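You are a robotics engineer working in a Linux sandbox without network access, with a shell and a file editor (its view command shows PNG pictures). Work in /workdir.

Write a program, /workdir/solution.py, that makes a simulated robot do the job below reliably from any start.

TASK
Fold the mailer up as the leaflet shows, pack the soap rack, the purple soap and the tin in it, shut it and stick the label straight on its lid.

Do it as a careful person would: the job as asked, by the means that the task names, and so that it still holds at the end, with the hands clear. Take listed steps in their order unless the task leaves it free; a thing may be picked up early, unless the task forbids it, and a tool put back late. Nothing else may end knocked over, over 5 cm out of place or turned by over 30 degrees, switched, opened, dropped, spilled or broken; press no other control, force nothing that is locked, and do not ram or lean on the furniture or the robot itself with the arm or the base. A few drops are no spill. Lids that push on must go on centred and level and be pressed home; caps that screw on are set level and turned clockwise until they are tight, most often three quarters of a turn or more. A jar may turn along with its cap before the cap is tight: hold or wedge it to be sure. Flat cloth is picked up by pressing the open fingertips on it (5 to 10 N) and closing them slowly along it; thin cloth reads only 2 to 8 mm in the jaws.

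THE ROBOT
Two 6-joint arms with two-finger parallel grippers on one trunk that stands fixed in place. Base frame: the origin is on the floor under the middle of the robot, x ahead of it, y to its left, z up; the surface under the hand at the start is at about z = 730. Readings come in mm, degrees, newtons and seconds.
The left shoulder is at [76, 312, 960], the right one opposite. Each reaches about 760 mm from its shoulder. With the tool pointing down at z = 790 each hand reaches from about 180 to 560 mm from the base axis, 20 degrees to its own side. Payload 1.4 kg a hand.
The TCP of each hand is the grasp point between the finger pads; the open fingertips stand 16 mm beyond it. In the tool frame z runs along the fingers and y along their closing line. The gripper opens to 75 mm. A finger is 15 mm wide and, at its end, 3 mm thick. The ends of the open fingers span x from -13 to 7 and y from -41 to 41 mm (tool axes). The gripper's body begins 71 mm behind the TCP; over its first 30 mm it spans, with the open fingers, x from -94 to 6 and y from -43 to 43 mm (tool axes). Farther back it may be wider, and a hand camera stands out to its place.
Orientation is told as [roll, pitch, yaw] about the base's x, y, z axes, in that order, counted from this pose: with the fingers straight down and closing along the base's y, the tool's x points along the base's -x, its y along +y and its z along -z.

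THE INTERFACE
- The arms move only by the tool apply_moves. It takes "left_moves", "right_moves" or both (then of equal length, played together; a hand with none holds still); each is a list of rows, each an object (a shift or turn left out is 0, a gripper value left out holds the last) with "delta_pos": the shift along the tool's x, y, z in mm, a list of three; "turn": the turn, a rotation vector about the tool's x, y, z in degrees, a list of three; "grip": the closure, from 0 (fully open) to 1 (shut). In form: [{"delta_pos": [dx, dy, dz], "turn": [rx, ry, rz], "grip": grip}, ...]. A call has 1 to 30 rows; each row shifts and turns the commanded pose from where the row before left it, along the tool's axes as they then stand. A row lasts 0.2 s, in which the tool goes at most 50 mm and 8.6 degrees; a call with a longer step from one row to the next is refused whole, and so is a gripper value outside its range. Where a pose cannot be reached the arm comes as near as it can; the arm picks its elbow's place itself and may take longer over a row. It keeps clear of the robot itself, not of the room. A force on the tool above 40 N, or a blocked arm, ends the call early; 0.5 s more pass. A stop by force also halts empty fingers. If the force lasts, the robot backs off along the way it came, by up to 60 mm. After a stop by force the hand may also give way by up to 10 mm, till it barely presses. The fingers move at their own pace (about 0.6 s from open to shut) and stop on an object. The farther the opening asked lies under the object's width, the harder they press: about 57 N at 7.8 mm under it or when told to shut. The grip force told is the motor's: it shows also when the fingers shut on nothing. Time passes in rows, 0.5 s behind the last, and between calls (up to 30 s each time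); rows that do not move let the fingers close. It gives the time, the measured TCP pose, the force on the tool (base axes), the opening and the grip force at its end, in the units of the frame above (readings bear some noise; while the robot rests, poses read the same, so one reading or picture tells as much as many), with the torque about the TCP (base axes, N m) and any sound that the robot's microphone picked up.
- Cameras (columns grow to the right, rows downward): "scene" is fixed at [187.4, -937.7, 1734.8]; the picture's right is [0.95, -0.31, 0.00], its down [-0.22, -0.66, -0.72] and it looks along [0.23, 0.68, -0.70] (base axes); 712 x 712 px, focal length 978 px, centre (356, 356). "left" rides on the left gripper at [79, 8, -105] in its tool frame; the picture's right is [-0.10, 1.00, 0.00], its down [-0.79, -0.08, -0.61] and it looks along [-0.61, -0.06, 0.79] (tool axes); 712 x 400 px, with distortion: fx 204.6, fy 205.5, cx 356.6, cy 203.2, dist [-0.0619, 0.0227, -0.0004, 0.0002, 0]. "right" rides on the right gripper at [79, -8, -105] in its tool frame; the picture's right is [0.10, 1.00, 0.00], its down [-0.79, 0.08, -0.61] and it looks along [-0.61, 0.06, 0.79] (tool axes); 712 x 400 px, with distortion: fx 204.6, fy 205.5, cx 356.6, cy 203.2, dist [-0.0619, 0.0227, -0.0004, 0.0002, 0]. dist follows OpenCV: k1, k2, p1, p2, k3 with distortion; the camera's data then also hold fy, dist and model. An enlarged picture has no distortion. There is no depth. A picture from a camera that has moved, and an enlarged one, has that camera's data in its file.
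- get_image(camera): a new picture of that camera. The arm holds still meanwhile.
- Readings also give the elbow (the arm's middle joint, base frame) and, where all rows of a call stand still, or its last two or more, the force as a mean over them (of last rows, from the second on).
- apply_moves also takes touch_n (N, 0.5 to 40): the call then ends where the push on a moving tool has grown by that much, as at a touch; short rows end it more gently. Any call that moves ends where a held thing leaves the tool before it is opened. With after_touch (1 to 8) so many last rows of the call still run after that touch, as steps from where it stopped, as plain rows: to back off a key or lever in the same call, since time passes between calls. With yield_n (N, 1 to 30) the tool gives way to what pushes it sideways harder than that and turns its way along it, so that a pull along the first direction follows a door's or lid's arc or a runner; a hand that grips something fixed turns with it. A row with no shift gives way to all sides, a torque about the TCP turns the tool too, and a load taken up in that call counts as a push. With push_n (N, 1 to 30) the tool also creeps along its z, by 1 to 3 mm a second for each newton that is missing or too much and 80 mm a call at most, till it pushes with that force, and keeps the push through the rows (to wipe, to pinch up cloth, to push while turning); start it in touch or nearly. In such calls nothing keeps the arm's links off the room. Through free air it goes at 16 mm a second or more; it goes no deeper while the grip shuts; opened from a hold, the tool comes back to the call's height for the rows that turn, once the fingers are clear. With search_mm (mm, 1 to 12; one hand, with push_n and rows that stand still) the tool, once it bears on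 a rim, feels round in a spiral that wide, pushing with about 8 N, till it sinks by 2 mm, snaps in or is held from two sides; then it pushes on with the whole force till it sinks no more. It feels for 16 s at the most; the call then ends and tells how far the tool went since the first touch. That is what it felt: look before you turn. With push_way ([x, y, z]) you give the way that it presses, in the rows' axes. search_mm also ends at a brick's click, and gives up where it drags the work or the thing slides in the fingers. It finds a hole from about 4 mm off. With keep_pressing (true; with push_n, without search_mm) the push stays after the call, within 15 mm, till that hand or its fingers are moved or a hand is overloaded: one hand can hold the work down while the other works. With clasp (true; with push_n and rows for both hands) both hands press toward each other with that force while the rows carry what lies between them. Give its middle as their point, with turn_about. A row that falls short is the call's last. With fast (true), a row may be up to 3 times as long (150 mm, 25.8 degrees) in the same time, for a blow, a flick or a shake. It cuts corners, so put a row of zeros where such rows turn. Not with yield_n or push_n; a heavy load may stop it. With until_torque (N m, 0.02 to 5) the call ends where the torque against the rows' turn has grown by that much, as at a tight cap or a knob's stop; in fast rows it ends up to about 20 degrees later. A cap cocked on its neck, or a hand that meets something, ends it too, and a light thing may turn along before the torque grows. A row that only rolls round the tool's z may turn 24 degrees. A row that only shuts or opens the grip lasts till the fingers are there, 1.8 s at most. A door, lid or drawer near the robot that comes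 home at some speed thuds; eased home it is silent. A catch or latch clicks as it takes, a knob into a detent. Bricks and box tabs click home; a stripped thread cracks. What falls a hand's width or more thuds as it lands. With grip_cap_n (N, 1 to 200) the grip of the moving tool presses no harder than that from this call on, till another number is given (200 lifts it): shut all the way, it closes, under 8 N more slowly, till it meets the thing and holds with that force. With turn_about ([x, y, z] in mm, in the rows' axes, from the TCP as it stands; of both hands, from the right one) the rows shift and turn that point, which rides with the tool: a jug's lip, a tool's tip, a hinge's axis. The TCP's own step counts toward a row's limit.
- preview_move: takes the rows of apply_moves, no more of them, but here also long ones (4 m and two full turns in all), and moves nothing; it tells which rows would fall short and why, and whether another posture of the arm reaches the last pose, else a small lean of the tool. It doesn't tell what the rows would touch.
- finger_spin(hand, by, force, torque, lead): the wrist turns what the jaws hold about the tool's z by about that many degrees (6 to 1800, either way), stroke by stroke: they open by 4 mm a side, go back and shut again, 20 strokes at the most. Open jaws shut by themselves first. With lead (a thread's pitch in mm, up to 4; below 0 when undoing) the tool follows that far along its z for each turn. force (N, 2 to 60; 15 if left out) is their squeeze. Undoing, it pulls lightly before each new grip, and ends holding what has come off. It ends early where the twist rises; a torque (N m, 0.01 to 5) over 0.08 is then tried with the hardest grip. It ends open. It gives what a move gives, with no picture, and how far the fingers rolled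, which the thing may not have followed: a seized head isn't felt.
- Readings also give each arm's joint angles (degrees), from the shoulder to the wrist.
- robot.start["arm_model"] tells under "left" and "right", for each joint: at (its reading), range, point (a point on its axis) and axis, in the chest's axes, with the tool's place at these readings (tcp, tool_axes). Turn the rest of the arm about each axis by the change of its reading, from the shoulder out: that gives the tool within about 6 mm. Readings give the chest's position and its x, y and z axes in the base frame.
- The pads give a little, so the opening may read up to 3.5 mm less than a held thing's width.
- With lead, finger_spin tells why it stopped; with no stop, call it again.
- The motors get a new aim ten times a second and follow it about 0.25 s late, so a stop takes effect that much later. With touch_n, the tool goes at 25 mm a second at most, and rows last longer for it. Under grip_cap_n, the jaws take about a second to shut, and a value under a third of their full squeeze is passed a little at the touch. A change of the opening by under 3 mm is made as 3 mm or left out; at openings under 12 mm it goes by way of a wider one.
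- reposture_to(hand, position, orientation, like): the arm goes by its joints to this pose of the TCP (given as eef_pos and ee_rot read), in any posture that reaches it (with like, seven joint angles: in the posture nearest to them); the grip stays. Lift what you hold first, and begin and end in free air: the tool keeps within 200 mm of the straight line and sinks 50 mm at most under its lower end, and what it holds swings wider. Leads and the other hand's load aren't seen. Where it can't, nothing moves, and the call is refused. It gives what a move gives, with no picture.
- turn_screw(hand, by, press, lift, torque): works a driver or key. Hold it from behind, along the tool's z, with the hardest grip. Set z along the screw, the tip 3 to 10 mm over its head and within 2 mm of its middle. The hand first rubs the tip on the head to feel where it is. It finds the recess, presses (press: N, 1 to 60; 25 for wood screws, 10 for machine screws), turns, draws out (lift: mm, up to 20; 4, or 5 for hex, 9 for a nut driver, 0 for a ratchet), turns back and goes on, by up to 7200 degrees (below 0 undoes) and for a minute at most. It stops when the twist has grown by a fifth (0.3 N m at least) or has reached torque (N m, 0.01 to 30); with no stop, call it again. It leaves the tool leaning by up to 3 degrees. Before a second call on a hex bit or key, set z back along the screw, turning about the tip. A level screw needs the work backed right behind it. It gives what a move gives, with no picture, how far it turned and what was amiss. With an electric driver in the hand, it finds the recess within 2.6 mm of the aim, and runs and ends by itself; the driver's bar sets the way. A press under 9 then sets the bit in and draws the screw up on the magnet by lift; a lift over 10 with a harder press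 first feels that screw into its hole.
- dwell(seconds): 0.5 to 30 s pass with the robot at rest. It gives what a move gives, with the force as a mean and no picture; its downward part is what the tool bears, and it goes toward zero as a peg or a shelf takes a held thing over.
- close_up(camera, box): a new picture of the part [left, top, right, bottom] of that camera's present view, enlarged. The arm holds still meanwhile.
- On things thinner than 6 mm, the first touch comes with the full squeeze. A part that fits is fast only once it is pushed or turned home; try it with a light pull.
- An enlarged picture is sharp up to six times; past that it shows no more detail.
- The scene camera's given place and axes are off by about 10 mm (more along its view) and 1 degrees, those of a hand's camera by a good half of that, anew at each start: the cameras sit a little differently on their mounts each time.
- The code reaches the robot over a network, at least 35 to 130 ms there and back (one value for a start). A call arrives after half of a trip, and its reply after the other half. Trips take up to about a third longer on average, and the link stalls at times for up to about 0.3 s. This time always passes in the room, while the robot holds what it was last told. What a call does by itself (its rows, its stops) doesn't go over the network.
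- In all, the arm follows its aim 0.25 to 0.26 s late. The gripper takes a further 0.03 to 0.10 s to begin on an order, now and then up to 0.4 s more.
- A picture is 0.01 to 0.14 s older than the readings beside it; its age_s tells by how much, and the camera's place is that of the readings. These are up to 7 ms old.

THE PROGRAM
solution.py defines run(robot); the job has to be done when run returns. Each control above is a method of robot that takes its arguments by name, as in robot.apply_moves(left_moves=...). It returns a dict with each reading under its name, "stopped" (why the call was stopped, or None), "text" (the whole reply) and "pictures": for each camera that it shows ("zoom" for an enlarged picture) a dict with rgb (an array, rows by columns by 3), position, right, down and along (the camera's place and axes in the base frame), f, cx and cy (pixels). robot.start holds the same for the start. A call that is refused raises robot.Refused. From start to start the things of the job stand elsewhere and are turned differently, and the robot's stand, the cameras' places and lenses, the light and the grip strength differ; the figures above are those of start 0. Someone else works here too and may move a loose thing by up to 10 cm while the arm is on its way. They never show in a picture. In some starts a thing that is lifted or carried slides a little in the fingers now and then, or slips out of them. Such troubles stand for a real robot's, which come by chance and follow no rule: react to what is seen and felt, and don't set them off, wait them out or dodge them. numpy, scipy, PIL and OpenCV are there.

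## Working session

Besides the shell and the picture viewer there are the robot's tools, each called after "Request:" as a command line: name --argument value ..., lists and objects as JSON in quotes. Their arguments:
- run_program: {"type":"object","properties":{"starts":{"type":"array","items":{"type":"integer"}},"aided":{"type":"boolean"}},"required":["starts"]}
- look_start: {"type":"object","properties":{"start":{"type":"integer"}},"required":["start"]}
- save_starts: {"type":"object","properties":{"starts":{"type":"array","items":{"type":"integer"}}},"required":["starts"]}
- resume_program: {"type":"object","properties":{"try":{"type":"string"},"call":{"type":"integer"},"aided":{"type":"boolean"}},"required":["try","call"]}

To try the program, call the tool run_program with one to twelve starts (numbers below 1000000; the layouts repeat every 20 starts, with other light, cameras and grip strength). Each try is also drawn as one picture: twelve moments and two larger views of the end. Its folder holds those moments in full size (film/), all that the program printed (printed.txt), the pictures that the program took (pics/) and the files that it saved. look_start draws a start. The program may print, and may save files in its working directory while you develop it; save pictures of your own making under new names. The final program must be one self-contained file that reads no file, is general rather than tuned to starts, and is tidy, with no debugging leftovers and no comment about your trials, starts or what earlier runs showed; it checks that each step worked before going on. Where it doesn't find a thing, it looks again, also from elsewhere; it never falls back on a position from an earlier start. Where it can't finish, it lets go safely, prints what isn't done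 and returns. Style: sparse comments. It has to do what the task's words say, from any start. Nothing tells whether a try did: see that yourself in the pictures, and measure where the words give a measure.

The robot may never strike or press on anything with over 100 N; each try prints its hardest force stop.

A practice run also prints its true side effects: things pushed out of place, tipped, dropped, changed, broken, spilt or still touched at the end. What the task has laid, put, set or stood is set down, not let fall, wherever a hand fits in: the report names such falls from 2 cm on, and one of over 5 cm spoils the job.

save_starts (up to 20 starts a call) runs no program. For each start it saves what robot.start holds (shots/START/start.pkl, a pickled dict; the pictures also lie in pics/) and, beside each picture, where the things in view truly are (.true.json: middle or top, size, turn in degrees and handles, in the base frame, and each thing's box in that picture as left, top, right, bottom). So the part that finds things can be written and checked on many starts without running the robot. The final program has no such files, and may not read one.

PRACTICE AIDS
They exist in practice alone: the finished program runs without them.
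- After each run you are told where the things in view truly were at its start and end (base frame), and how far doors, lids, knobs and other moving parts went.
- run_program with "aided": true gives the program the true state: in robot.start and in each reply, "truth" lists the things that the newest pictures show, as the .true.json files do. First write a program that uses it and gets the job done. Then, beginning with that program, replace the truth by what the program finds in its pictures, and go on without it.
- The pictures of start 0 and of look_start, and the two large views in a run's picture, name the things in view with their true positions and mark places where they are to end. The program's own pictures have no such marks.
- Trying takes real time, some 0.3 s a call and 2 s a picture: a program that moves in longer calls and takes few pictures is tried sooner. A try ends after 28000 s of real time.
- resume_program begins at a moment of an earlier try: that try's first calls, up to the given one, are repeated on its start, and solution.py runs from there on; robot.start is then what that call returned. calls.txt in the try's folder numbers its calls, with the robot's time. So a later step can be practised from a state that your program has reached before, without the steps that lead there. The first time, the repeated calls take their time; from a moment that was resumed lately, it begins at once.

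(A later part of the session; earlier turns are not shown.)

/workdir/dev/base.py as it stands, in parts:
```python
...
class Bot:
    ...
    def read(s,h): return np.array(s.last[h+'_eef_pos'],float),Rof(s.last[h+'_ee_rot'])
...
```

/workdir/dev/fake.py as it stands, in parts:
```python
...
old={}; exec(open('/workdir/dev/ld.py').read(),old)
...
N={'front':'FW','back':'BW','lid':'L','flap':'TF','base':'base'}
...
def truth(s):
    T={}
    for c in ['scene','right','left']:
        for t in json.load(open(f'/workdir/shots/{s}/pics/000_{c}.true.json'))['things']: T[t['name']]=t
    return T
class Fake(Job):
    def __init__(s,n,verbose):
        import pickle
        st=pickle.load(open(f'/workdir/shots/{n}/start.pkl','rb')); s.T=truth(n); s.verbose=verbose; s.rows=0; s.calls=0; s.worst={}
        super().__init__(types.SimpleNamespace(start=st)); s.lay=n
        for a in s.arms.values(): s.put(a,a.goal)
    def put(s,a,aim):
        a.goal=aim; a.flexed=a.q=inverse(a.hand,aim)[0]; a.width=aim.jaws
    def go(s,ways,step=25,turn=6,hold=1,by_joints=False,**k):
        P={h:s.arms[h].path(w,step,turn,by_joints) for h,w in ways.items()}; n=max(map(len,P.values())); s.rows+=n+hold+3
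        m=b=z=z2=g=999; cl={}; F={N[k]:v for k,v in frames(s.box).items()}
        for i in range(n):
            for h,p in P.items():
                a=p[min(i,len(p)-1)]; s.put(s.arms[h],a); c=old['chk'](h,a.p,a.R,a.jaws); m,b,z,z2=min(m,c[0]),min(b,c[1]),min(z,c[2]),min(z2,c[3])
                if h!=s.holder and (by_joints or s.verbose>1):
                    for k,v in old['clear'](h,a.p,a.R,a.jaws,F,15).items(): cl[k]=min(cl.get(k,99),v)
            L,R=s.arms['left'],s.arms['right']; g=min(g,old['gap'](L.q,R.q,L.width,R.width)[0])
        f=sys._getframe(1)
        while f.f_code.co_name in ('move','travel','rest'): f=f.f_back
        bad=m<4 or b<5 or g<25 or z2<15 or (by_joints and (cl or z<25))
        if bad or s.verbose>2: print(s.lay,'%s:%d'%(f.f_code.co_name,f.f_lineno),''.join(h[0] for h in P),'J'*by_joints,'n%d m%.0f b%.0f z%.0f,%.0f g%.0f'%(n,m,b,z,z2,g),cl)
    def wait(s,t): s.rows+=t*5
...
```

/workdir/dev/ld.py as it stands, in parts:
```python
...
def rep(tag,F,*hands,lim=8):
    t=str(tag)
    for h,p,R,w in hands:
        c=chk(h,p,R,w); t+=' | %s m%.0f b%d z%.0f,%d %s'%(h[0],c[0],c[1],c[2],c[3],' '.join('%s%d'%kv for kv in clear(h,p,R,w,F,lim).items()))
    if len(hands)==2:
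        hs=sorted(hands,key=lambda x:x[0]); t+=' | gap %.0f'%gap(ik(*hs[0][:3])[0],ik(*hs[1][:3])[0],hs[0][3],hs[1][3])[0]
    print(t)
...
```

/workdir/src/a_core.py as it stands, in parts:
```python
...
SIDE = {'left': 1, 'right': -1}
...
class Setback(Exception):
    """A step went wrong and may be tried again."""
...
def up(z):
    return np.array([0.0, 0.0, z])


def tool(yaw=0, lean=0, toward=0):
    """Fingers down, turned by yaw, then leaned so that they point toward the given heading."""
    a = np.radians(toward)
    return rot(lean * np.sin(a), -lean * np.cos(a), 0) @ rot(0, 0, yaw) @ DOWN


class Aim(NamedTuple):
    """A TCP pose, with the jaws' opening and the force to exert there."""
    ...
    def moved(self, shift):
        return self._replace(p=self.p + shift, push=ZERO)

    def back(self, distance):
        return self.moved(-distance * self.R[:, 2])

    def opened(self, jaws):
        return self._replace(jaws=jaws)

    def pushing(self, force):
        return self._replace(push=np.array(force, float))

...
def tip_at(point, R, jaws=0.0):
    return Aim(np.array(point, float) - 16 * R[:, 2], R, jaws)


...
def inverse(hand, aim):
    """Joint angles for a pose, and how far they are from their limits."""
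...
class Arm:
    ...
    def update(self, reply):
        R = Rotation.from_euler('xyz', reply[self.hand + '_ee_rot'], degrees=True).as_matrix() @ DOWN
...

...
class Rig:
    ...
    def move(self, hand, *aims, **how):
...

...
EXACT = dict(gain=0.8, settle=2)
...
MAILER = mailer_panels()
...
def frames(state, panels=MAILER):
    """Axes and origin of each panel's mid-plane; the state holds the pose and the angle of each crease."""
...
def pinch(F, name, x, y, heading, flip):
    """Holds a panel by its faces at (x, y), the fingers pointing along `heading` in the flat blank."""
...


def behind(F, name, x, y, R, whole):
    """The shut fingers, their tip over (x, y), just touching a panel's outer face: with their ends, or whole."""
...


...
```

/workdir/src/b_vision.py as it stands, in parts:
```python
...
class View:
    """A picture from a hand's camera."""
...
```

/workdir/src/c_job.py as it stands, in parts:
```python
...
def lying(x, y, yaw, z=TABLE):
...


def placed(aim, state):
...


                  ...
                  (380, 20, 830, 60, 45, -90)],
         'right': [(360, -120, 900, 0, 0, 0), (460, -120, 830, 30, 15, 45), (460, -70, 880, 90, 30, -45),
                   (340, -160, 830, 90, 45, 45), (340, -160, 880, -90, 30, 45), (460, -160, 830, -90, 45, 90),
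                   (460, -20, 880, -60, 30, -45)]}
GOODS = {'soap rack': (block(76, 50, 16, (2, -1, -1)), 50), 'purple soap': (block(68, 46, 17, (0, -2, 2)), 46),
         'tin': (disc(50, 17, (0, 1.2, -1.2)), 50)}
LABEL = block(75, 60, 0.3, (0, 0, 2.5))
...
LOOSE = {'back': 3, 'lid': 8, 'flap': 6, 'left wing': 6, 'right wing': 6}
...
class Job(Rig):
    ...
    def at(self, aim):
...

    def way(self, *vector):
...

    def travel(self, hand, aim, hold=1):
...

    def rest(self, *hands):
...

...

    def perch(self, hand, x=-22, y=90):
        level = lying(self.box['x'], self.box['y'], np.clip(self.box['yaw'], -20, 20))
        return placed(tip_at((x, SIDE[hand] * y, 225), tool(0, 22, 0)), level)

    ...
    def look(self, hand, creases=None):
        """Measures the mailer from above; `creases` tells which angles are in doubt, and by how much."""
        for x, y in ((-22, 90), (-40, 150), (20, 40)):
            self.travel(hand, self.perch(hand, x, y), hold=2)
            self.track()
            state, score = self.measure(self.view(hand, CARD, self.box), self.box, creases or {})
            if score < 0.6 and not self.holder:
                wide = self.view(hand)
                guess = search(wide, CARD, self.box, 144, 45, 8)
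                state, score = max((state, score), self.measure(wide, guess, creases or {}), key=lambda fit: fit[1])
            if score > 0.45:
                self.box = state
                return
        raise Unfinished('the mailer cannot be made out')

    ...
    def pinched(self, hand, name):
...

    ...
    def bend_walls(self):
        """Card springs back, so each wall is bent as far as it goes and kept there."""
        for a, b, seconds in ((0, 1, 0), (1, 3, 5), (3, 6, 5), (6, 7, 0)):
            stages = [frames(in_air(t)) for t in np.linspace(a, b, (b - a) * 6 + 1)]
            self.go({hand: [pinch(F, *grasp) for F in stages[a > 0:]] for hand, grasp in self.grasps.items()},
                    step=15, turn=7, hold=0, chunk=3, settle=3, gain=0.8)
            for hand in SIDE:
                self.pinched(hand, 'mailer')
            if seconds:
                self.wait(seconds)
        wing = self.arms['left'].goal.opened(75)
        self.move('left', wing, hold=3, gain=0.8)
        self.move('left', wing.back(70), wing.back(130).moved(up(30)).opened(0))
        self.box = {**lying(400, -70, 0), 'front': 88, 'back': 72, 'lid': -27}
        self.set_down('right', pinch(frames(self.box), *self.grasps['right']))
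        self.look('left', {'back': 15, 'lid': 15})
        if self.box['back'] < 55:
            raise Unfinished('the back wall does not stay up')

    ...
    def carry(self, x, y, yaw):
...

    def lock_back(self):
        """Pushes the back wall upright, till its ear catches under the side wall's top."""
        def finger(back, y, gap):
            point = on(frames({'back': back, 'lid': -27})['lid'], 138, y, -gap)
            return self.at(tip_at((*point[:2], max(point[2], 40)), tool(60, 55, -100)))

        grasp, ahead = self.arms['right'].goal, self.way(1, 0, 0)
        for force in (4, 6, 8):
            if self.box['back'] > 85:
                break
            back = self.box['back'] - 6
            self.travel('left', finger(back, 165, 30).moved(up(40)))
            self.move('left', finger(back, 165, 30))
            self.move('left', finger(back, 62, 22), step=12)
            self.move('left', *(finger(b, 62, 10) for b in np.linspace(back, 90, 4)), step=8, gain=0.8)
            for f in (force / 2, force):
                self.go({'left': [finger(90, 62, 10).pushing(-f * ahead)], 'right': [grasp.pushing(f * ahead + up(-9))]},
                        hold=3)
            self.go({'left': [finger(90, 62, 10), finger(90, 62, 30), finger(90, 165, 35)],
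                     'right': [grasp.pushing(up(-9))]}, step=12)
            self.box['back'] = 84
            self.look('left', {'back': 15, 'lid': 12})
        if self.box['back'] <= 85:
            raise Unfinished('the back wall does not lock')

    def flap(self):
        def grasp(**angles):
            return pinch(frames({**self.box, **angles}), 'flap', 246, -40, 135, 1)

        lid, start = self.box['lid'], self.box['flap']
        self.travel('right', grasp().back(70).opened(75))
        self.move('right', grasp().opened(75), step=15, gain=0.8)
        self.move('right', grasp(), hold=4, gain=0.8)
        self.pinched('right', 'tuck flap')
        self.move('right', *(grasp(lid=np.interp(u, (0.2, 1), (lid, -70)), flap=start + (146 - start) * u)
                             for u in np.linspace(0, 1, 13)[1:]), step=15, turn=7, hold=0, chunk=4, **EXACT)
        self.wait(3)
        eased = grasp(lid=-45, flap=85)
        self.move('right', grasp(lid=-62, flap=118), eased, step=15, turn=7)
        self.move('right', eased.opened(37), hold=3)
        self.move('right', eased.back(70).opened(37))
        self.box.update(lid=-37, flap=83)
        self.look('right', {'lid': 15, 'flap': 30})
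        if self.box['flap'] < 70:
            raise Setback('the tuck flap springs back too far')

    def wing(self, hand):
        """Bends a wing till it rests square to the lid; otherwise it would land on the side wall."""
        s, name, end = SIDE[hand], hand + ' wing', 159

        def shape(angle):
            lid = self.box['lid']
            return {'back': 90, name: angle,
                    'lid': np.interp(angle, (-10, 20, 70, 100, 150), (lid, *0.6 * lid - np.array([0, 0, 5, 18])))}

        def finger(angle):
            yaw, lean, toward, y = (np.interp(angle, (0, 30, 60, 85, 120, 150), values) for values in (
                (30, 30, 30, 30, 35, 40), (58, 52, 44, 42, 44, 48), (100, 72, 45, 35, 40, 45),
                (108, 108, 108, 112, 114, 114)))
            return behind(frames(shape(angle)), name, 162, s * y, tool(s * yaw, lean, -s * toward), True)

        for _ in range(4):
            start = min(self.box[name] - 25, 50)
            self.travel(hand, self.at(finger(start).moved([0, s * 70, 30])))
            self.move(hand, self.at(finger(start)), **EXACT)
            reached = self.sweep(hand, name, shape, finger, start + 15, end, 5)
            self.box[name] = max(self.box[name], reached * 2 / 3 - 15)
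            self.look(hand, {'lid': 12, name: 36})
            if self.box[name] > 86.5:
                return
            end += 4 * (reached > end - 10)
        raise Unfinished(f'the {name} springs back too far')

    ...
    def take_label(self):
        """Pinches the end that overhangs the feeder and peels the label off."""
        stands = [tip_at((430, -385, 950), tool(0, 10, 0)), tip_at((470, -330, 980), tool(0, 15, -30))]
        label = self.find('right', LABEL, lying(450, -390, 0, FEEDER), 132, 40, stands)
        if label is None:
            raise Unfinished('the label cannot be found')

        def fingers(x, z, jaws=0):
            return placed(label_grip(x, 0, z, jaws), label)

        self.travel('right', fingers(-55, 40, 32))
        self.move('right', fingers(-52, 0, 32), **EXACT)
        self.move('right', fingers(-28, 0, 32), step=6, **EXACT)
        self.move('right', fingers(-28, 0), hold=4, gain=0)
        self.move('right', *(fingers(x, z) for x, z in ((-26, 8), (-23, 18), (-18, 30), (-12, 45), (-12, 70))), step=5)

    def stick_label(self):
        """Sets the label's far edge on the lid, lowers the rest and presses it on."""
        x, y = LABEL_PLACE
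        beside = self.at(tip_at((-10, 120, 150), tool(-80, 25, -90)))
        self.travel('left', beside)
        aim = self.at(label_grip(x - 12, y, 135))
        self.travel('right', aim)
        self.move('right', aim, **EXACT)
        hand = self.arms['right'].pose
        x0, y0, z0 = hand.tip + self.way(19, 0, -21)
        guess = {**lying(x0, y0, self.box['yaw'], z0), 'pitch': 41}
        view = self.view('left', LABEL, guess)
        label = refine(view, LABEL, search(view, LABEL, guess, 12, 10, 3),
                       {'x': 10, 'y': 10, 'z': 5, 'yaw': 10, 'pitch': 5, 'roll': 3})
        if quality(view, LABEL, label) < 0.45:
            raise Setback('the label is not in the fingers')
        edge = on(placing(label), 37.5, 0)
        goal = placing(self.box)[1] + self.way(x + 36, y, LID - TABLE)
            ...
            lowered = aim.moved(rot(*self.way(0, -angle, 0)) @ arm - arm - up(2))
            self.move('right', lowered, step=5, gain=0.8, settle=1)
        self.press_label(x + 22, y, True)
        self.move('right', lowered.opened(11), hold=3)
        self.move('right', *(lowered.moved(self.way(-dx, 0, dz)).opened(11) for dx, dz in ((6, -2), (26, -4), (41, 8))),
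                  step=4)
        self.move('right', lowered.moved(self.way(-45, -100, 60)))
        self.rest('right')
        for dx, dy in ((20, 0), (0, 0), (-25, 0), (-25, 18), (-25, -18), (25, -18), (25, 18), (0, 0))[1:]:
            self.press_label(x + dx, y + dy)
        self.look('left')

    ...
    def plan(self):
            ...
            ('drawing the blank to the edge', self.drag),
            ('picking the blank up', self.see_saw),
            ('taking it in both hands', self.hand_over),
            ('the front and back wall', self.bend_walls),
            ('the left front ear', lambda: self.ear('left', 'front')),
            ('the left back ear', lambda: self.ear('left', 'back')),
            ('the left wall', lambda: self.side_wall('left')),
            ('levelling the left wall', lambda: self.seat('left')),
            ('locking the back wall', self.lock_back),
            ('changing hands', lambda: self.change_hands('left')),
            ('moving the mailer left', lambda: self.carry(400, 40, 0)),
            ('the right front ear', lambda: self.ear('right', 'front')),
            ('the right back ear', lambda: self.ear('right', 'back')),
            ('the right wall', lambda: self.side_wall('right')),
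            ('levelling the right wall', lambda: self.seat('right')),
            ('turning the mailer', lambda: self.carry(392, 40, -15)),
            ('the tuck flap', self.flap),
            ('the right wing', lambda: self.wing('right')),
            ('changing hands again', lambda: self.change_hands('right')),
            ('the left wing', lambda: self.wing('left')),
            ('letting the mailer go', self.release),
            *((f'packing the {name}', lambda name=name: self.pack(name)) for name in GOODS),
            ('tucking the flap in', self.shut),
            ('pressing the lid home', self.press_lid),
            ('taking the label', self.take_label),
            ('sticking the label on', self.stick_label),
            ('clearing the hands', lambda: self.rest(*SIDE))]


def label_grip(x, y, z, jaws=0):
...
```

```bash
cd /workdir && cat > dev/q1.py <<'E'
exec(open('/workdir/dev/fake.py').read().split("if __name__")[0])
def wingposes(s,lid=-37):
    name=('left' if s>0 else 'right')+' wing'
    shape=lambda a:{'back':90,name:a,'lid':np.interp(a,(-10,20,70,100,150),(lid,*0.6*lid-np.array([0,0,5,18])))}
    def finger(angle):
        yaw,lean,toward,y=(np.interp(angle,(0,30,60,85,120,150),v) for v in ((30,30,30,30,35,40),(58,52,44,42,44,48),(100,72,45,35,40,45),(108,108,108,112,114,114)))
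        return behind(frames(shape(angle)),name,162,s*y,tool(s*yaw,lean,-s*toward),True)
    return [finger(-25).moved([0,s*70,30])]+[finger(a) for a in (-25,0,30,60,90,120,160)]
P=wingposes(1)
for b in ((392,40,-15),(392,40,0),(392,0,0),(392,0,-15),(392,-20,10),(400,-40,0),(400,-40,15),(380,0,10),(392,40,10)):
    st=lying(*b); print(b,[round(inverse('left',placed(a,st))[1]) for a in P],inverse('left',placed(P[0],st))[0])
print('flap')
for b in ((392,40,-15),(392,40,-20),(385,30,-15),(392,20,-15),(392,40,-8),(380,40,-15)):
  for head in (135,125):
    st={**lying(*b),'back':90}
    g=lambda l,f:pinch(frames({**st,'lid':l,'flap':f}),'flap',246,-40,head,1)
    A=[g(-27,0).back(70),g(-27,0).back(45),g(-27,0),g(-27,30),g(-50,90),g(-70,146),g(-45,85),g(-45,85).back(70)]
    print(b,head,[round(inverse('right',a)[1]) for a in A],inverse('right',A[0])[0])
print('label')
st=lying(381,44,-14); R=placed(label_grip(-12,-21,135),st)
for t,o in (((-10,120,90),(-80,30,-90)),((0,120,150),(-80,25,-90)),((30,140,150),(-90,25,-100)),((30,130,170),(-110,15,-110)),((40,90,190),(-110,10,-110)),((60,90,170),(-120,10,-130))):
    L=placed(tip_at(t,tool(*o)),st); print(t,o,round(inverse('left',L)[1]),old['gap'](inverse('left',L)[0],inverse('right',R)[0]),'cam',((L.p+L.R@[79,8,-105]-[381,44,730])@rot(0,0,-14)).round())
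print('R cam',((R.p+R.R@[79,-8,-105]-[381,44,730])@rot(0,0,-14)).round())
E
python3 dev/q1.py
```

```text
(392, 40, -15) [-86, -62, -44, 36, 55, 55, 56, 57] [ -0.9  88.4  13.8 112.8  40.3  -2.5]
(392, 40, 0) [-16, 12, 15, 39, 45, 42, 44, 48] [ -7.3  87.4  13.8 104.2  35.9   9.6]
(392, 0, 0) [0, 22, 24, 42, 46, 45, 47, 48] [-2.7 76.5 35.4 87.6 34.2 16.9]
(392, 0, -15) [-82, -62, -42, 37, 58, 57, 59, 60] [  3.1  88.1  13.8 109.   38.1   2.8]
(392, -20, 10) [30, 30, 30, 47, 39, 41, 43, 38] [-3.7 53.6 80.2 52.  32.2 33.1]
(400, -40, 0) [7, 19, 30, 44, 51, 51, 51, 45] [ 1.8 76.  35.8 81.  32.9 24.8]
(400, -40, 15) [30, 32, 32, 42, 39, 41, 36, 32] [-2.3 46.7 93.8 35.2 32.1 45.2]
(380, 0, 10) [31, 30, 30, 44, 34, 37, 39, 39] [-6.4 52.8 82.1 55.2 32.6 28. ]
(392, 40, 10) [20, 30, 30, 43, 35, 36, 38, 41] [-11.3  58.9  70.6  67.9  33.7  19.4]
flap
(392, 40, -15) 135 [5, 13, 25, 59, 51, 5, 50, 40] [ 14.1  55.1  35.6  83.5  39.3 -46.8]
(392, 40, -15) 125 [30, 31, 32, 51, 45, 0, 45, 33] [ 11.4  41.2  66.3  58.2  31.8 -41.4]
(392, 40, -20) 135 [19, 26, 36, 62, 49, 6, 49, 39] [ 13.3  43.6  56.5  69.   39.9 -40.2]
(392, 40, -20) 125 [31, 32, 34, 55, 43, -1, 43, 31] [ 10.7  33.4  79.7  46.1  33.1 -33.7]
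(385, 30, -15) 135 [7, 14, 26, 58, 48, 3, 47, 38] [ 13.2  51.3  42.6  81.4  39.2 -48.3]
(385, 30, -15) 125 [29, 30, 32, 50, 42, -3, 42, 31] [ 10.3  39.4  69.1  58.8  31.6 -43.3]
(392, 20, -15) 135 [2, 11, 23, 57, 48, 3, 47, 38] [ 11.8  54.7  36.4  85.9  39.1 -50.4]
(392, 20, -15) 125 [25, 30, 31, 49, 43, -3, 42, 31] [  8.9  41.6  65.4  62.6  31.3 -45.9]
(392, 40, -8) 135 [-26, -17, -4, 54, 53, 6, 53, 43] [ 15.5  67.4  13.8 100.   39.1 -55.7]
(392, 40, -8) 125 [8, 17, 30, 46, 49, 2, 48, 38] [ 12.6  56.7  38.1  80.2  30.9 -52.3]
(380, 40, -15) 135 [10, 17, 29, 59, 48, 4, 48, 38] [ 14.5  49.4  46.1  78.2  39.3 -46.2]
(380, 40, -15) 125 [30, 31, 32, 51, 43, -2, 42, 31] [ 11.7  38.   71.7  55.5  31.9 -40.8]
label
(-10, 120, 90) (-80, 30, -90) 37 (np.float64(6.720724784356882), np.int64(6), np.int64(6)) cam [-16. 249. 155.]
(0, 120, 150) (-80, 25, -90) 26 (np.float64(39.300670436226966), np.int64(6), np.int64(6)) cam [ -6. 243. 226.]
(30, 140, 150) (-90, 25, -100) 15 (np.float64(65.015902960493), np.int64(6), np.int64(6)) cam [ 46. 262. 226.]
(30, 130, 170) (-110, 15, -110) 13 (np.float64(47.841873583891996), np.int64(6), np.int64(6)) cam [ 74. 228. 266.]
(40, 90, 190) (-110, 10, -110) 10 (np.float64(62.40618833097824), np.int64(7), np.int64(6)) cam [ 81. 180. 295.]
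(60, 90, 170) (-120, 10, -130) 6 (np.float64(55.50581559458965), np.int64(0), np.int64(2)) cam [119. 170. 275.]
R cam [-110.  -82.  222.]
```

```bash
cd /workdir && python3 - <<'E'
import re
p='src/c_job.py'; s=open(p).read()
def R(a,b):
    global s
    assert s.count(a)==1,(a,s.count(a)); s=s.replace(a,b)
R("""(460, -120, 830, 30, 15, 45), (460, -70, 880, 90, 30, -45),
                   (340, -160, 830, 90, 45, 45), (340, -160, 880, -90, 30, 45), (460, -160, 830, -90, 45, 90),
                   (460, -20, 880, -60, 30, -45)]}""","""(340, -160, 880, -90, 30, 45), (460, -160, 830, -90, 45, 90),
                   (460, -20, 880, -60, 30, -45), (460, -120, 830, 30, 15, 45), (460, -70, 880, 90, 30, -45),
                   (340, -160, 830, 90, 45, 45)]}""")
R("wing.back(70), wing.back(130).moved(up(30)).opened(0)","wing.back(70), wing.back(110).moved([-20, 0, 30]).opened(0)")
R("grasp().back(70).opened(75)","grasp().back(55).opened(75)")
R("self.carry(392, 40, -15)),","self.carry(390, 40, -21)),")
R("""            ('the left wing', lambda: self.wing('left')),
""","""            ('turning the mailer back', lambda: self.carry(385, 10, 10)),
            ('the left wing', lambda: self.wing('left')),
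            ('setting the mailer ready', lambda: self.carry(392, 40, -15)),
""")
R("""        beside = self.at(tip_at((-10, 120, 150), tool(-80, 25, -90)))
        self.travel('left', beside)
        aim = self.at(label_grip(x - 12, y, 135))
        self.travel('right', aim)
        self.move('right', aim, **EXACT)
""","""        aim = self.at(label_grip(x - 12, y, 135))
        self.travel('right', aim)
        self.move('right', aim, **EXACT)
        self.travel('left', self.at(tip_at((20, 130, 150), tool(-85, 25, -95))), hold=2)
""")
R("""        label = self.find('right', LABEL""","""        self.rest('left')
        label = self.find('right', LABEL""")
R("for dx, dy in ((20, 0), (0, 0), (-25, 0), (-25, 18), (-25, -18), (25, -18), (25, 18), (0, 0))[1:]:","for dx, dy in ((0, 0), (-26, 0), (-26, 18), (-26, -18), (26, -18), (26, 18)):")
open(p,'w').write(s)
E
cat > src/z_hook.py <<'E'


# ================================================================ dev hook
import pickle, base64, copy, time, sys
np.set_printoptions(suppress=True, linewidth=200, precision=1)
TN = {'front wall': 'front', 'back wall': 'back', 'lid': 'lid', 'tuck flap': 'flap'}
TN.update({f'{a} {b}': f'{a} {c}' for a in SIDE for b, c in (('front ear', 'front ear'), ('back ear', 'back ear'), ('outer wall', 'outer'), ('wall top', 'top'), ('inner wall', 'inner'), ('lid wing', 'wing'))})
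ab = lambda n: {'lid': 'L', 'flap': 'TF', 'front': 'FW', 'back': 'BW'}.get(n) or ''.join(w[0] for w in n.split()).upper()
class Spy:
    def __init__(s, r, n): s.r, s.start, s.n, s.T, s.clock, s.maxf = r, r.start, n, {}, r.start['clock'], 0; s.see(r.start)
    def see(s, rep):
        s.T.update({x['name']: {**x, 'n': s.n} for x in rep.get('truth', [])}); s.clock = rep.get('clock', s.clock)
    def __getattr__(s, k):
        def f(**a):
            s.n += 1; rep = getattr(s.r, k)(**a); s.see(rep)
            if rep.get('stopped'): print('  [%d] STOP' % s.n, rep['stopped'][:70])
            for l in rep['text'].split('\n'):
                if 'heard' in l: print('  [%d]' % s.n, l[:60])
            return rep
        return f
    def true(s):
        d = {TN[k[7:]]: x['now'] for k, x in s.T.items() if k[7:] in TN and 'now' in x and x['n'] == s.n}
        m = s.T.get('mailer')
        if m and m['n'] == s.n: d.update(x=m['centre'][0], y=m['centre'][1], yaw=(m['yaw'] + 90 + 90) % 180 - 90, tilt=m['tilt'])
        return d
LOG = []
def light(v):
    v = copy.copy(v); v.log = None; return v.__dict__
class Dev(Job):
    def view(s, hand, thing=None, state=None, **k):
        v = super().view(hand, thing, state, **k); v.n = s.robot.n; v.true = s.robot.true(); v.T = {k: x for k, x in s.robot.T.items() if 'mailer' not in k}
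        if not LOG or LOG[-1]['n'] != v.n: LOG.append({'n': v.n, 'view': light(v), 'step': s.step, 'by': sys._getframe(1).f_code.co_name, 'box': dict(s.box), 'state': state})
        return v
    def measure(s, view, state, creases):
        out = super().measure(view, state, creases); LOG[-1].update(prior=dict(state), creases=creases, out=out); t = view.true; b = out[0]
        print('  [%d] q%.2f' % (view.n, out[1]), *(['d%+.0f,%+.0f,%+.1f' % tuple(b[k] - t[k] for k in ('x', 'y', 'yaw'))] if 'x' in t else []),
              *['%s%.0f/%s' % (ab(k), b.get(k, 0), '%.0f' % t[k] if k in t else '?') for k in {**LOOSE, **creases} if k in creases or abs(b.get(k, 0) - t.get(k, b.get(k, 0))) > 3])
        return out
    def find(s, hand, thing, *a):
        st = super().find(hand, thing, *a); t = s.robot.T.get('label' if thing is LABEL else [k for k in GOODS if GOODS[k][0] is thing][0])
        print('  found', st and np.array([st[k] for k in ('x', 'y', 'z', 'yaw')]), t and (t['centre'], t['yaw'] + 90)); return st
    def sweep(s, *a):
        r = super().sweep(*a); print('  swept', a[1], round(r), s.robot.true().get(a[1])); return r
def snapshot(J):
    d = {k: v for k, v in J.__dict__.items() if k not in ('robot', 'arms', 'cameras')}
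    plain = lambda v: ('Aim', tuple(v)) if isinstance(v, Aim) else v
    return {'job': {k: plain(v) for k, v in d.items()}, 'arms': {h: {k: plain(v) for k, v in a.__dict__.items()} for h, a in J.arms.items()},
            'cams': {h: light(v) for h, v in getattr(J, 'cameras', {}).items()}, 'n': J.robot.n}
def restore(J, d):
    full = lambda v: Aim(*v[1]) if isinstance(v, tuple) and len(v) == 2 and isinstance(v[0], str) and v[0] == 'Aim' else v
    J.__dict__.update({k: full(v) for k, v in d['job'].items()}); J.cameras = {}
    for h, a in d['arms'].items(): J.arms[h].__dict__.update({k: full(v) for k, v in a.items()})
    for h, v in d['cams'].items(): J.cameras[h] = View.__new__(View); J.cameras[h].__dict__.update(v)
    J.robot.n = d['n']
def run(robot):
    J = Dev(Spy(robot, 0)); first = 0; SNAP = {}
    if RESUME: first, d = pickle.loads(base64.b64decode(RESUME)); restore(J, d)
    plan = J.plan()
    def wrap(i, name, f):
        def g():
            J.step = name; SNAP[i] = SNAP.get(i) or copy.deepcopy(snapshot(J))
            if i >= LAST: raise SystemExit('last')
            try: f()
            except (Setback, Unfinished) as e: print('  !!', type(e).__name__, e); raise
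            finally:
                t = J.robot.true()
                print('%d [%d] %.0fs %s:' % (i, J.robot.n, J.robot.clock, name[-22:]), *['%.0f,%.0f,%.0f t%.0f' % (t['x'], t['y'], t['yaw'], t['tilt'])] * ('x' in t), *['%s%.0f' % (ab(k), v) for k, v in t.items() if k in MAILER and abs(v) > 4 and abs(v - 90) > 3])
                pickle.dump((LOG, SNAP), open('log.pkl', 'wb'))
        return g
    J.plan = lambda: [(p[0], wrap(i, *p[:2]), *p[2:]) for i, p in enumerate(plan)]
    try:
        if RETRY: J.work(first)
        else:
            for p in J.plan()[first:]: p[1]()
    except (SystemExit, Setback, Unfinished) as e: print('END', e)
    pickle.dump((LOG, SNAP), open('log.pkl', 'wb'))
E
cat > build.sh <<'E'
#!/bin/bash
# ./build.sh final | ./build.sh dev LAST RETRY [rundir step]
cd /workdir
if [ "$1" = final ]; then cat src/a_core.py src/b_vision.py src/c_job.py > solution.py; exit; fi
cat src/a_core.py src/b_vision.py src/c_job.py src/z_hook.py $EXTRA > solution.py
python3 - "$@" >> solution.py <<'P'
import sys,pickle,base64
a=sys.argv; r=None
if len(a)>4:
    d=pickle.load(open('runs/%s/log.pkl'%a[4],'rb'))[1][int(a[5])]; r=base64.b64encode(pickle.dumps((int(a[5]),d))).decode(); print('resume call',d['n'],file=sys.stderr)
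print('LAST, RETRY, RESUME = %s, %s, %r'%(a[2],a[3],r))
P
E
chmod +x build.sh; python3 dev/fake.py 1 'range(40)' 1; python3 dev/fake.py 1 'range(1,4)' $(seq 0 19) | grep -v time
```

```text
1 lock_back:398 l J n13 m22 b172 z55,99 g106 {'LLW': 10}
1 look:126 l J n13 m25 b169 z51,95 g105 {'LLW': 5}
1 ear:338 r J n12 m29 b168 z87,135 g109 {'RLW': 15}
1 flap:417 r J n14 m20 b164 z183,222 g79 {'TF': 12}
1 wing:450 r J n11 m24 b155 z75,121 g101 {'RLW': -2}
1 change_hands:294 r  n8 m40 b93 z42,69 g20 {}
1 change_hands:295 r  n1 m43 b103 z42,69 g19 {}
1 change_hands:300 l  n3 m27 b149 z42,69 g21 {}
1 change_hands:301 l  n7 m4 b154 z56,83 g36 {}
1 wing:450 l J n12 m29 b161 z75,121 g106 {'LLW': 5}
1 look:126 l J n13 m28 b153 z124,176 g328 {'L': 10, 'TF': 9}
1 stick_label:581 r  n13 m26 b32 z77,120 g11 {}
1 stick_label:583 r  n5 m29 b36 z103,142 g21 {}
1 look:126 l J n10 m23 b180 z88,172 g290 {'L': 14}
1 time 674.6
```

```bash
cd /workdir && python3 - <<'E'
p='src/c_job.py'; s=open(p).read()
def R(a,b):
    global s
    assert s.count(a)==1,(a,s.count(a)); s=s.replace(a,b)
R("def perch(self, hand, x=-22, y=90):","def perch(self, hand, x, y):")
R("((-22, 90), (-40, 150), (20, 40))","((-30, 90), (-45, 150), (-10, 40))")
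R("""            self.travel('left', finger(back, 165, 30).moved(up(40)))
""","""            self.travel('left', finger(back, 195, 30).moved(up(50)))
""")
R("finger(90, 62, 30), finger(90, 165, 35)],","finger(90, 62, 30), finger(90, 195, 35)],")
R("""            self.travel(hand, self.at(finger(start).moved([0, s * 70, 30])))
            self.move(hand, self.at(finger(start)), **EXACT)
""","""            self.travel(hand, self.at(finger(start).moved([-30, s * 100, 60])))
            self.move(hand, self.at(finger(start).moved([0, s * 60, 25])), self.at(finger(start)), **EXACT)
""")
open(p,'w').write(s)
p='dev/fake.py'; s=open(p).read()
R("                if h!=s.holder and","""                Pt,rad=old['hand_pts'](h,a.p,a.R,a.jaws)
                for nm,lo,hi in (('BOARD',(315,200,0),(605,305,760)),('FEED',(395,-440,0),(535,-335,808))):
                    d=(np.linalg.norm(np.maximum(0,np.maximum(lo-Pt,Pt-np.array(hi))),axis=1)-rad).min()
                    if d<25: ob[nm]=min(ob.get(nm,99),round(d))
                if h!=s.holder and""")
R("cl={};","cl={}; ob={};"); R("bad=m<4","bad=ob or m<4"); R("(n,m,b,z,z2,g),cl)","(n,m,b,z,z2,g),cl,ob)")
open(p,'w').write(s)
E
python3 dev/fake.py 1 'range(40)' 1 | grep -v 'pack:.*BOARD\|take_label.*FEED'; python3 dev/fake.py 1 '[24,25,26,29,30]' $(seq 0 19) | grep -v time | grep -v 'm[1-9][0-9] \|m[5-9] '
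```

```text
1 see_saw:223 rl  n2 m26 b30 z25,80 g154 {} {'BOARD': 17}
1 hand_over:236 l  n18 m21 b209 z37,76 g322 {} {'BOARD': 7}
1 bend_walls:259 lr  n13 m24 b144 z38,78 g247 {} {'BOARD': 8}
1 side_wall:358 l  n7 m30 b133 z46,79 g252 {} {'BOARD': 23}
1 lock_back:399 l  n3 m19 b309 z15,59 g250 {} {'BOARD': 0}
1 lock_back:400 l  n9 m29 b305 z15,59 g175 {} {'BOARD': 0}
1 lock_back:405 lr  n15 m14 b142 z34,78 g147 {} {'BOARD': 4}
1 look:126 l J n13 m26 b166 z52,95 g106 {} {'BOARD': 21}
1 side_wall:357 lr  n7 m29 b133 z46,37 g288 {} {'BOARD': 7, 'FEED': 9}
1 side_wall:358 r  n7 m30 b133 z46,79 g249 {} {'FEED': 16}
1 side_wall:359 lr  n6 m30 b133 z42,47 g222 {} {'BOARD': 17}
1 flap:417 r J n14 m20 b163 z183,222 g78 {'TF': 11} {}
1 change_hands:294 r  n8 m40 b93 z42,69 g20 {} {}
1 change_hands:295 r  n1 m43 b103 z42,69 g19 {} {}
1 change_hands:300 l  n3 m27 b149 z42,69 g21 {} {}
1 change_hands:301 l  n7 m4 b154 z56,83 g36 {} {}
1 wing:451 l  n6 m26 b207 z45,91 g182 {} {'BOARD': 15}
1 look:126 l J n13 m28 b150 z125,176 g328 {'L': 11, 'TF': 10} {}
1 stick_label:581 r  n13 m26 b32 z77,120 g11 {} {}
1 stick_label:583 r  n5 m29 b36 z103,142 g21 {} {}
1 look:126 l J n10 m23 b176 z88,172 g290 {'L': 15} {}
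1 time 676.0
```

```bash
cd /workdir && grep -h -A12 '"order board"\|feeder' shots/4/pics/000_*.true.json | tr -d '\n ' | grep -o '{"name":"order[^}]*}\|{"name":"[a-z]*feeder[^}]*}' | head -3; python3 - <<'E'
p='/workdir/dev/fake.py'; s=open(p).read()
def R(a,b):
    global s
    assert s.count(a)==1,(a,s.count(a)); s=s.replace(a,b)
R("""                for nm,lo,hi in (('BOARD',(315,200,0),(605,305,760)),('FEED',(395,-440,0),(535,-335,808))):
                    d=(np.linalg.norm(np.maximum(0,np.maximum(lo-Pt,Pt-np.array(hi))),axis=1)-rad).min()
                    if d<25:""","""                low=(Pt[:,2]-rad<835)&(np.abs(Pt[:,1]+70)+rad>230); Pt,rad=Pt[low],rad[low]
                for nm,c,M,half in OBST if len(Pt) else ():
                    d=(np.linalg.norm(np.maximum(0,np.abs((Pt-c)@M)-half),axis=1)-rad).min()
                    if d<20:""")
R("class Fake(Job):","""OBST=[]
for k in range(20):
    T=truth(k)
    for nm in ('soap rack','purple soap','tin'): t=T[nm]; OBST.append(('BOARD',np.array(t['centre']),rot(0,0,t['yaw']+90),np.array(t['size'])/2))
    OBST.append(('BOARD',np.array([*T['tin']['centre'][:2],736]),rot(0,0,T['tin']['yaw']+100),np.array([135,42,6])))
    t=T['label']; M=rot(0,0,t['yaw']+90); OBST+=[('FEED',np.array([*t['centre'][:2],775]),M,np.array([40,32,31])),('FEED',np.array([*t['centre'][:2],755])+M@[35,0,0],M,np.array([55,50,25]))]
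class Fake(Job):""")
open(p,'w').write(s)
p='/workdir/src/c_job.py'; s=open(p).read()
R("finger(back, 195, 30).moved(up(50))","finger(back, 190, 30).moved(up(60))")
R("self.move('left', finger(back, 165, 30))","self.move('left', finger(back, 155, 30))")
R("finger(90, 195, 35)],","finger(90, 155, 35), finger(90, 185, 35).moved(up(40))],")
R("lying(400, -70, 0), 'front'","lying(400, -80, 0), 'front'")
open(p,'w').write(s)
E
python3 dev/fake.py 1 'range(24)' 1
```

```text
{"name":"orderboard","centre":[460.0,260.0,736.0],"size":[120.0,260.0,12.0],"yaw":-90.0,"tilt":0,"foot_top_z":[730.0,742.0],"box":[344,104,425,237]}
{"name":"orderboard","centre":[460.0,260.0,736.0],"size":[120.0,260.0,12.0],"yaw":-90.0,"tilt":0,"foot_top_z":[730.0,742.0],"box":[464,167,556,259]}
{"name":"orderboard","centre":[460.0,260.0,736.0],"size":[120.0,260.0,12.0],"yaw":-90.0,"tilt":0,"foot_top_z":[730.0,742.0],"box":[213,220,395,291]}
1 hand_over:236 l  n18 m21 b209 z37,76 g322 {} {'BOARD': 9}
1 bend_walls:259 lr  n13 m24 b144 z38,78 g247 {} {'BOARD': 10}
1 lock_back:399 l  n3 m22 b309 z15,59 g242 {} {'BOARD': 0}
1 lock_back:400 l  n8 m32 b305 z16,59 g175 {} {'BOARD': 1}
1 lock_back:405 lr  n16 m17 b142 z34,78 g147 {} {'BOARD': 14}
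1 side_wall:357 lr  n7 m29 b133 z46,37 g288 {} {'BOARD': 8}
1 side_wall:359 lr  n6 m30 b133 z42,47 g222 {} {'BOARD': 19}
1 flap:417 r J n14 m20 b163 z183,222 g78 {'TF': 11} {}
1 change_hands:294 r  n8 m40 b93 z42,69 g20 {} {}
1 change_hands:295 r  n1 m43 b103 z42,69 g19 {} {}
1 change_hands:300 l  n3 m27 b149 z42,69 g21 {} {}
1 change_hands:301 l  n7 m4 b154 z56,83 g36 {} {}
1 wing:451 l  n6 m26 b207 z45,91 g182 {} {'BOARD': 17}
1 time 461.0
```

```bash
cd /workdir && sed -i 's/np.array(\[135,42,6\])/np.array([130,60,6])/' dev/fake.py && cat > dev/q2.py <<'E'
exec(open('/workdir/dev/fake.py').read().split("if __name__")[0])
st=lying(400,-80,0); res=[]
def obst(h,a):
    Pt,rad=old['hand_pts'](h,a.p,a.R,a.jaws)
    return min((np.linalg.norm(np.maximum(0,np.abs((Pt-c)@M)-half),axis=1)-rad).min() for nm,c,M,half in OBST if nm=='BOARD')
for yaw in (45,60,75):
 for lean in (42,48,55):
  for tow in (-85,-100,-115):
    def finger(back,y,gap):
        point=on(frames({'back':back,'lid':-27})['lid'],138,y,-gap); return placed(tip_at((*point[:2],max(point[2],40)),tool(yaw,lean,tow)),st)
    m=z=ob=c=99; ct=[]
    for b,y,g in ((56,155,30),(56,110,26),(56,62,22),(70,155,30),(70,62,22),(90,62,10),(90,62,30),(90,155,35)):
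        a=finger(b,y,g); k=old['chk']('left',a.p,a.R); m=min(m,k[0]); z=min(z,k[2]); ob=min(ob,obst('left',a))
        F={N[k]:v for k,v in frames({**st,'back':min(b+6,90),'lid':-27}).items()}; cl=old['clear']('left',a.p,a.R,0,F,30); ct.append(min([v for k,v in cl.items() if k in('L','LLW','BW','TF')]+[30]))
    print(yaw,lean,tow,'m%.0f z%.0f ob%.0f'%(m,z,ob),ct)
E
python3 dev/q2.py; grep -n "lock\|under\|pushed" runs/041_start1/printed.txt
```

```text
45 42 -85 m44 z38 ob10 [30, -3, -25, 30, -22, -22, -21, 30]
45 42 -100 m11 z33 ob5 [30, 2, -23, 30, -18, -26, -12, 30]
45 42 -115 m-35 z32 ob9 [30, 6, -20, 30, -12, -16, 2, 30]
45 48 -85 m42 z26 ob0 [30, 1, -24, 30, -20, -23, -18, 30]
45 48 -100 m13 z19 ob1 [30, 6, -17, 30, -11, -23, -5, 30]
45 48 -115 m-40 z18 ob5 [30, 11, -14, 30, -6, -13, 5, 30]
45 55 -85 m35 z11 ob0 [30, 6, -21, 30, -13, -25, -11, 30]
45 55 -100 m12 z4 ob0 [30, 11, -9, 30, -4, -19, 1, 30]
45 55 -115 m-46 z3 ob0 [30, 17, -4, 30, 3, -8, 9, 30]
60 42 -85 m29 z33 ob5 [30, 0, -25, 30, -22, -23, -26, 30]
60 42 -100 m22 z32 ob4 [30, 5, -22, 30, -26, -24, -20, 30]
60 42 -115 m-25 z33 ob7 [30, 6, -25, 30, -20, -20, 0, 30]
60 48 -85 m27 z19 ob1 [30, 4, -24, 30, -25, -26, -25, 30]
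60 48 -100 m24 z18 ob0 [30, 9, -23, 30, -20, -24, -14, 30]
60 48 -115 m-29 z20 ob0 [30, 10, -25, 30, -15, -16, 3, 30]
60 55 -85 m25 z4 ob0 [30, 9, -19, 30, -18, -25, -18, 30]
60 55 -100 m21 z3 ob0 [30, 13, -14, 30, -10, -23, -5, 30]
60 55 -115 m-36 z6 ob0 [30, 14, -13, 30, -6, -12, 5, 30]
75 42 -85 m14 z32 ob8 [30, 2, -26, 30, -22, -26, -26, 30]
75 42 -100 m18 z33 ob9 [30, 3, -22, 30, -26, -21, -19, 30]
75 42 -115 m-13 z32 ob11 [30, 3, -25, 30, -19, -20, 0, 30]
75 48 -85 m12 z18 ob5 [30, 6, -25, 30, -24, -25, -25, 30]
75 48 -100 m19 z20 ob4 [30, 7, -23, 30, -25, -22, -17, 30]
75 48 -115 m-18 z19 ob4 [30, 7, -26, 30, -16, -18, 2, 30]
75 55 -85 m9 z3 ob0 [30, 11, -21, 30, -25, -24, -26, 30]
75 55 -100 m18 z6 ob0 [30, 12, -21, 30, -24, -21, -17, 30]
75 55 -115 m-26 z5 ob0 [30, 12, -25, 30, -10, -13, 5, 30]
4:205 under  l err[2,0,0] F[-6,2,-1] r err[-1,-2,-2] F[0,0,12] [396.0, -72.0, 734.0] 0.0 3 LLW-16 FW91 RFE-1 LBE89 L-20 BW74 RBE-1 LWT94 LIW85 
5:207 pushed  l err[5,2,-3] F[10,0,-4] r err[-2,-2,-3] F[0,0,13] [394.0, -71.0, 734.0] 0.0 3 LLW22 FW91 RFE-1 LBE89 L-18 LWT94 LIW86 LOW90 BW77 
6:208 lock2  l err[0,3,-4] F[1,1,2] r err[0,-3,-2] F[-5,0,4] [394.0, -71.0, 734.0] 1.0 3 LLW20 FW91 RFE-1 LBE90 LWT90 L-15 LIW89 LOW90 BW78 
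7:210 lock4  l err[-11,-1,-2] F[8,0,-4] r err[9,-3,-1] F[-5,-1,2] [403.0, -72.0, 735.0] 1.0 4 LLW12 FW91 RFE-1 LWT88 LBE89 LIW91 LOW90 L-13 BW91 LFE89 
```

```bash
cd /workdir && cat > dev/q2.py <<'E'
exec(open('/workdir/dev/fake.py').read().split("if __name__")[0])
def obst(h,a):
    Pt,rad=old['hand_pts'](h,a.p,a.R,a.jaws)
    return min((np.linalg.norm(np.maximum(0,np.abs((Pt-c)@M)-half),axis=1)-rad).min() for nm,c,M,half in OBST if nm=='BOARD')
for b in ((400,-80,0),(385,-80,0),(385,-80,10)):
 st=lying(*b); Rr=pinch(frames({**st,'front':88}),'front',-100,-45,32,1); print(b,'R',inverse('right',Rr)[1].round())
 for flip in (-1,1):
  for head in (-96,-115,-135,-150):
    ms=[];z=ob=g=99; cl={}
    for back,lid,d,w in ((58,-27,50,50),(58,-27,0,50),(75,-27,50,50),(75,-27,0,3),(94,-27,0,3),(90,-27,50,50)):
        F=frames({**st,'back':back,'lid':lid,'front':88,'left outer':90,'left top':90,'left inner':90,'left back ear':90,'left front ear':90})
        a=pinch(F,'left wing',160,107,head,flip).back(d).opened(w); k=old['chk']('left',a.p,a.R,w); ms.append(round(k[0])); z=min(z,k[2],k[3]); ob=min(ob,obst('left',a))
        g=min(g,old['gap'](k[4],inverse('right',Rr)[0])[0])
        for n,v in old['clear']('left',a.p,a.R,w,{N[k]:v for k,v in F.items()},10).items(): cl[n]=min(cl.get(n,99),v)
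    print('  ',flip,head,ms,'z%.0f ob%.0f g%.0f'%(z,ob,g),cl,k[4])
E
python3 dev/q2.py
```

```text
(400, -80, 0) R 17.0
   -1 -96 [2, 6, 4, 8, 12, 6] z23 ob1 g99 {} [  8.  48. 103. -16.   8. -17.]
   -1 -115 [-97, -75, -21, 2, 22, 20] z49 ob33 g99 {} [ 12.  55.  67.  59.  22. -62.]
   -1 -135 [-157, -134, -80, -59, 24, -10] z52 ob50 g99 {} [ 17.  77.  14.  98.  40. -66.]
   -1 -150 [-193, -165, -117, -92, -3, -39] z51 ob68 g99 {} [ 22.  75.  14. 104.  52. -65.]
   1 -96 [-60, -24, -50, -44, -62, -42] z-6 ob9 g99 {} [  8.  57. 111. -31.   7. 160.]
   1 -115 [-34, -18, 6, -3, -7, 10] z8 ob-4 g99 {} [  8.  57.  82.  51.  22. 108.]
   1 -135 [-97, -72, -28, -17, 5, 12] z26 ob20 g99 {} [ 11.  60.  60.  76.  41. 105.]
   1 -150 [-140, -110, -68, -42, 7, -9] z41 ob39 g99 {} [ 15.  70.  31.  97.  54. 106.]
(385, -80, 0) R 16.0
   -1 -96 [2, 6, 4, 9, 12, 6] z23 ob2 g99 {} [  8.  46. 108. -20.   8. -16.]
   -1 -115 [-82, -59, -12, 16, 22, 20] z49 ob33 g99 {} [ 12.  51.  74.  55.  22. -61.]
   -1 -135 [-142, -119, -65, -44, 28, 3] z52 ob50 g99 {} [ 18.  64.  40.  85.  40. -65.]
   -1 -150 [-179, -151, -102, -78, 8, -25] z51 ob68 g99 {} [ 23.  75.  14. 104.  52. -64.]
   1 -96 [-60, -23, -52, -43, -61, -44] z-6 ob12 g99 {} [  8.  56. 116. -36.   7. 162.]
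   1 -115 [-30, -9, 12, -4, -8, 9] z8 ob-5 g99 {} [  8.  54.  88.  48.  22. 109.]
   1 -135 [-82, -57, -24, -6, 4, 13] z26 ob20 g99 {} [ 11.  56.  68.  72.  41. 105.]
   1 -150 [-125, -95, -53, -27, 6, -1] z41 ob40 g99 {} [ 15.  63.  46.  89.  54. 107.]
(385, -80, 10) R 30.0
   -1 -96 [8, 14, 11, 17, 20, 14] z23 ob-1 g99 {} [  8.  42. 128. -60.  16.   8.]
   -1 -115 [-9, 11, 16, 18, 27, 22] z47 ob30 g99 {} [ 11.  36. 103.  19.  24. -38.]
   -1 -135 [-82, -61, -14, 10, 40, 30] z52 ob48 g99 {} [ 17.  45.  75.  58.  39. -51.]
   -1 -150 [-127, -102, -52, -30, 28, 7] z51 ob66 g99 {} [ 21.  57.  47.  81.  51. -53.]
   1 -96 [-18, -12, -38, -31, -51, -53] z-6 ob4 g99 {} [   9.   58.  132.  -82.   17. -171.]
   1 -115 [-3, -30, -12, -34, -32, -16] z8 ob7 g99 {} [  8.  41. 116.   9.  23. 134.]
   1 -135 [-31, -16, 4, -4, -11, -1] z26 ob21 g99 {} [ 10.  41.  95.  49.  39. 119.]
   1 -150 [-67, -40, -16, 2, -6, 0] z41 ob33 g99 {} [ 14.  46.  77.  68.  52. 118.]
```

```bash
cd /workdir && python3 - <<'E'
p='src/c_job.py'; s=open(p).read()
a=s.index("    def lock_back(self):"); b=s.index("    def flap(self):")
s=s[:a]+'''    def lock_back(self):
        """Draws the back wall upright by the wing, till its ear catches under the side wall's top."""
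        def wing(back):
            return pinch(frames({**self.box, 'back': back}), 'left wing', 160, 107, -113, -1)

        if self.box['back'] > 86:
            return
        front, ahead = self.arms['right'].goal, self.way(1, 0, 0)
        start = wing(self.box['back']).opened(50)
        self.travel('left', start.back(55).moved(up(25)))
        self.move('left', start.back(45), start, step=15, gain=0.8)
        self.move('left', start.opened(0), hold=4, gain=0.8)
        self.pinched('left', 'wing')
        self.move('left', *map(wing, np.linspace(self.box['back'], 90, 4)), step=8, gain=0.8)
        for force in (1.5, 3):
            self.go({'left': [wing(92).pushing(-force * ahead)], 'right': [front.pushing(force * ahead + up(-9))]},
                    hold=3, gain=0)
        self.go({'left': [wing(88)], 'right': [front.pushing(up(-9))]}, gain=0)
        self.move('left', wing(88).opened(50), hold=3, gain=0)
        self.move('left', wing(88).opened(50).back(55), wing(88).back(60).moved(up(40)))
        self.box['back'] = 84
        self.look('left', {'back': 15, 'lid': 12})
        if self.box['back'] < 85:
            raise Setback('the back wall does not lock')

'''+s[b:]
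s=s.replace("lying(400, -80, 0), 'front'","lying(390, -80, 12), 'front'")
open(p,'w').write(s)
E
python3 dev/fake.py 1 'range(13)' 1
```

```text
1 hand_over:236 l  n18 m21 b209 z37,76 g322 {} {'BOARD': 9}
1 bend_walls:259 lr  n13 m24 b144 z38,78 g247 {} {'BOARD': 10}
1 ear:338 l J n12 m1 b68 z103,152 g102 {} {}
1 ear:339 l  n4 m-8 b70 z33,82 g118 {} {}
1 sweep:312 l  n2 m-6 b86 z33,82 g120 {} {}
1 sweep:312 l  n1 m-2 b108 z34,82 g119 {} {}
1 sweep:312 l  n1 m-1 b117 z34,82 g115 {} {}
1 sweep:312 l  n1 m-0 b126 z34,82 g111 {} {}
1 sweep:312 l  n1 m-0 b134 z34,82 g104 {} {}
1 sweep:312 l  n1 m-1 b141 z34,82 g96 {} {}
1 sweep:312 l  n1 m-2 b145 z34,81 g87 {} {}
1 sweep:312 l  n1 m-3 b145 z34,81 g79 {} {}
1 sweep:312 l  n1 m-4 b142 z34,81 g70 {} {}
1 sweep:324 l  n14 m-3 b123 z34,81 g77 {} {}
1 sweep:312 l  n1 m4 b151 z20,70 g116 {} {}
1 sweep:312 l  n1 m2 b142 z21,71 g105 {} {}
1 sweep:312 l  n1 m-0 b138 z22,73 g93 {} {}
1 sweep:312 l  n1 m-1 b138 z23,74 g82 {} {}
1 sweep:312 l  n1 m-2 b141 z23,75 g72 {} {}
1 sweep:312 l  n1 m-2 b144 z21,74 g69 {} {}
1 sweep:324 l  n14 m-2 b138 z21,70 g75 {} {}
1 seat:381 l  n15 m-1 b77 z93,143 g69 {} {}
1 seat:382 l  n1 m-1 b159 z76,118 g90 {} {}
1 seat:383 l  n5 m-1 b159 z66,108 g87 {} {}
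1 seat:384 l  n6 m-1 b159 z66,108 g87 {} {}
1 lock_back:396 l J n16 m14 b158 z110,96 g81 {'LLW': 7} {}
1 time 284.2
```

```bash
cd /workdir && python3 - <<'E'
p='src/c_job.py'; s=open(p).read()
def R(a,b):
    global s
    assert s.count(a)==1,(a,s.count(a)); s=s.replace(a,b)
R("lying(390, -80, 12), 'front'","lying(400, -80, 0), 'front'")
R("""        if self.box['back'] > 86:
            return
""","")
R("""            ('locking the back wall'""","""            ('turning the lid to the left hand', lambda: self.carry(385, -80, 14)),
            ('locking the back wall'""")
R("start.back(55).moved(up(25))","start.back(75).moved(up(25))")
open(p,'w').write(s)
E
python3 dev/fake.py 1 'range(14)' 1
```

```text
1 hand_over:236 l  n18 m21 b209 z37,76 g322 {} {'BOARD': 9}
1 bend_walls:259 lr  n13 m24 b144 z38,78 g247 {} {'BOARD': 10}
1 time 290.40000000000003
```

```bash
cd /workdir && ./build.sh dev 99 0 && python3 -c "import ast;ast.parse(open('solution.py').read())"
```

```text
(no output)
```

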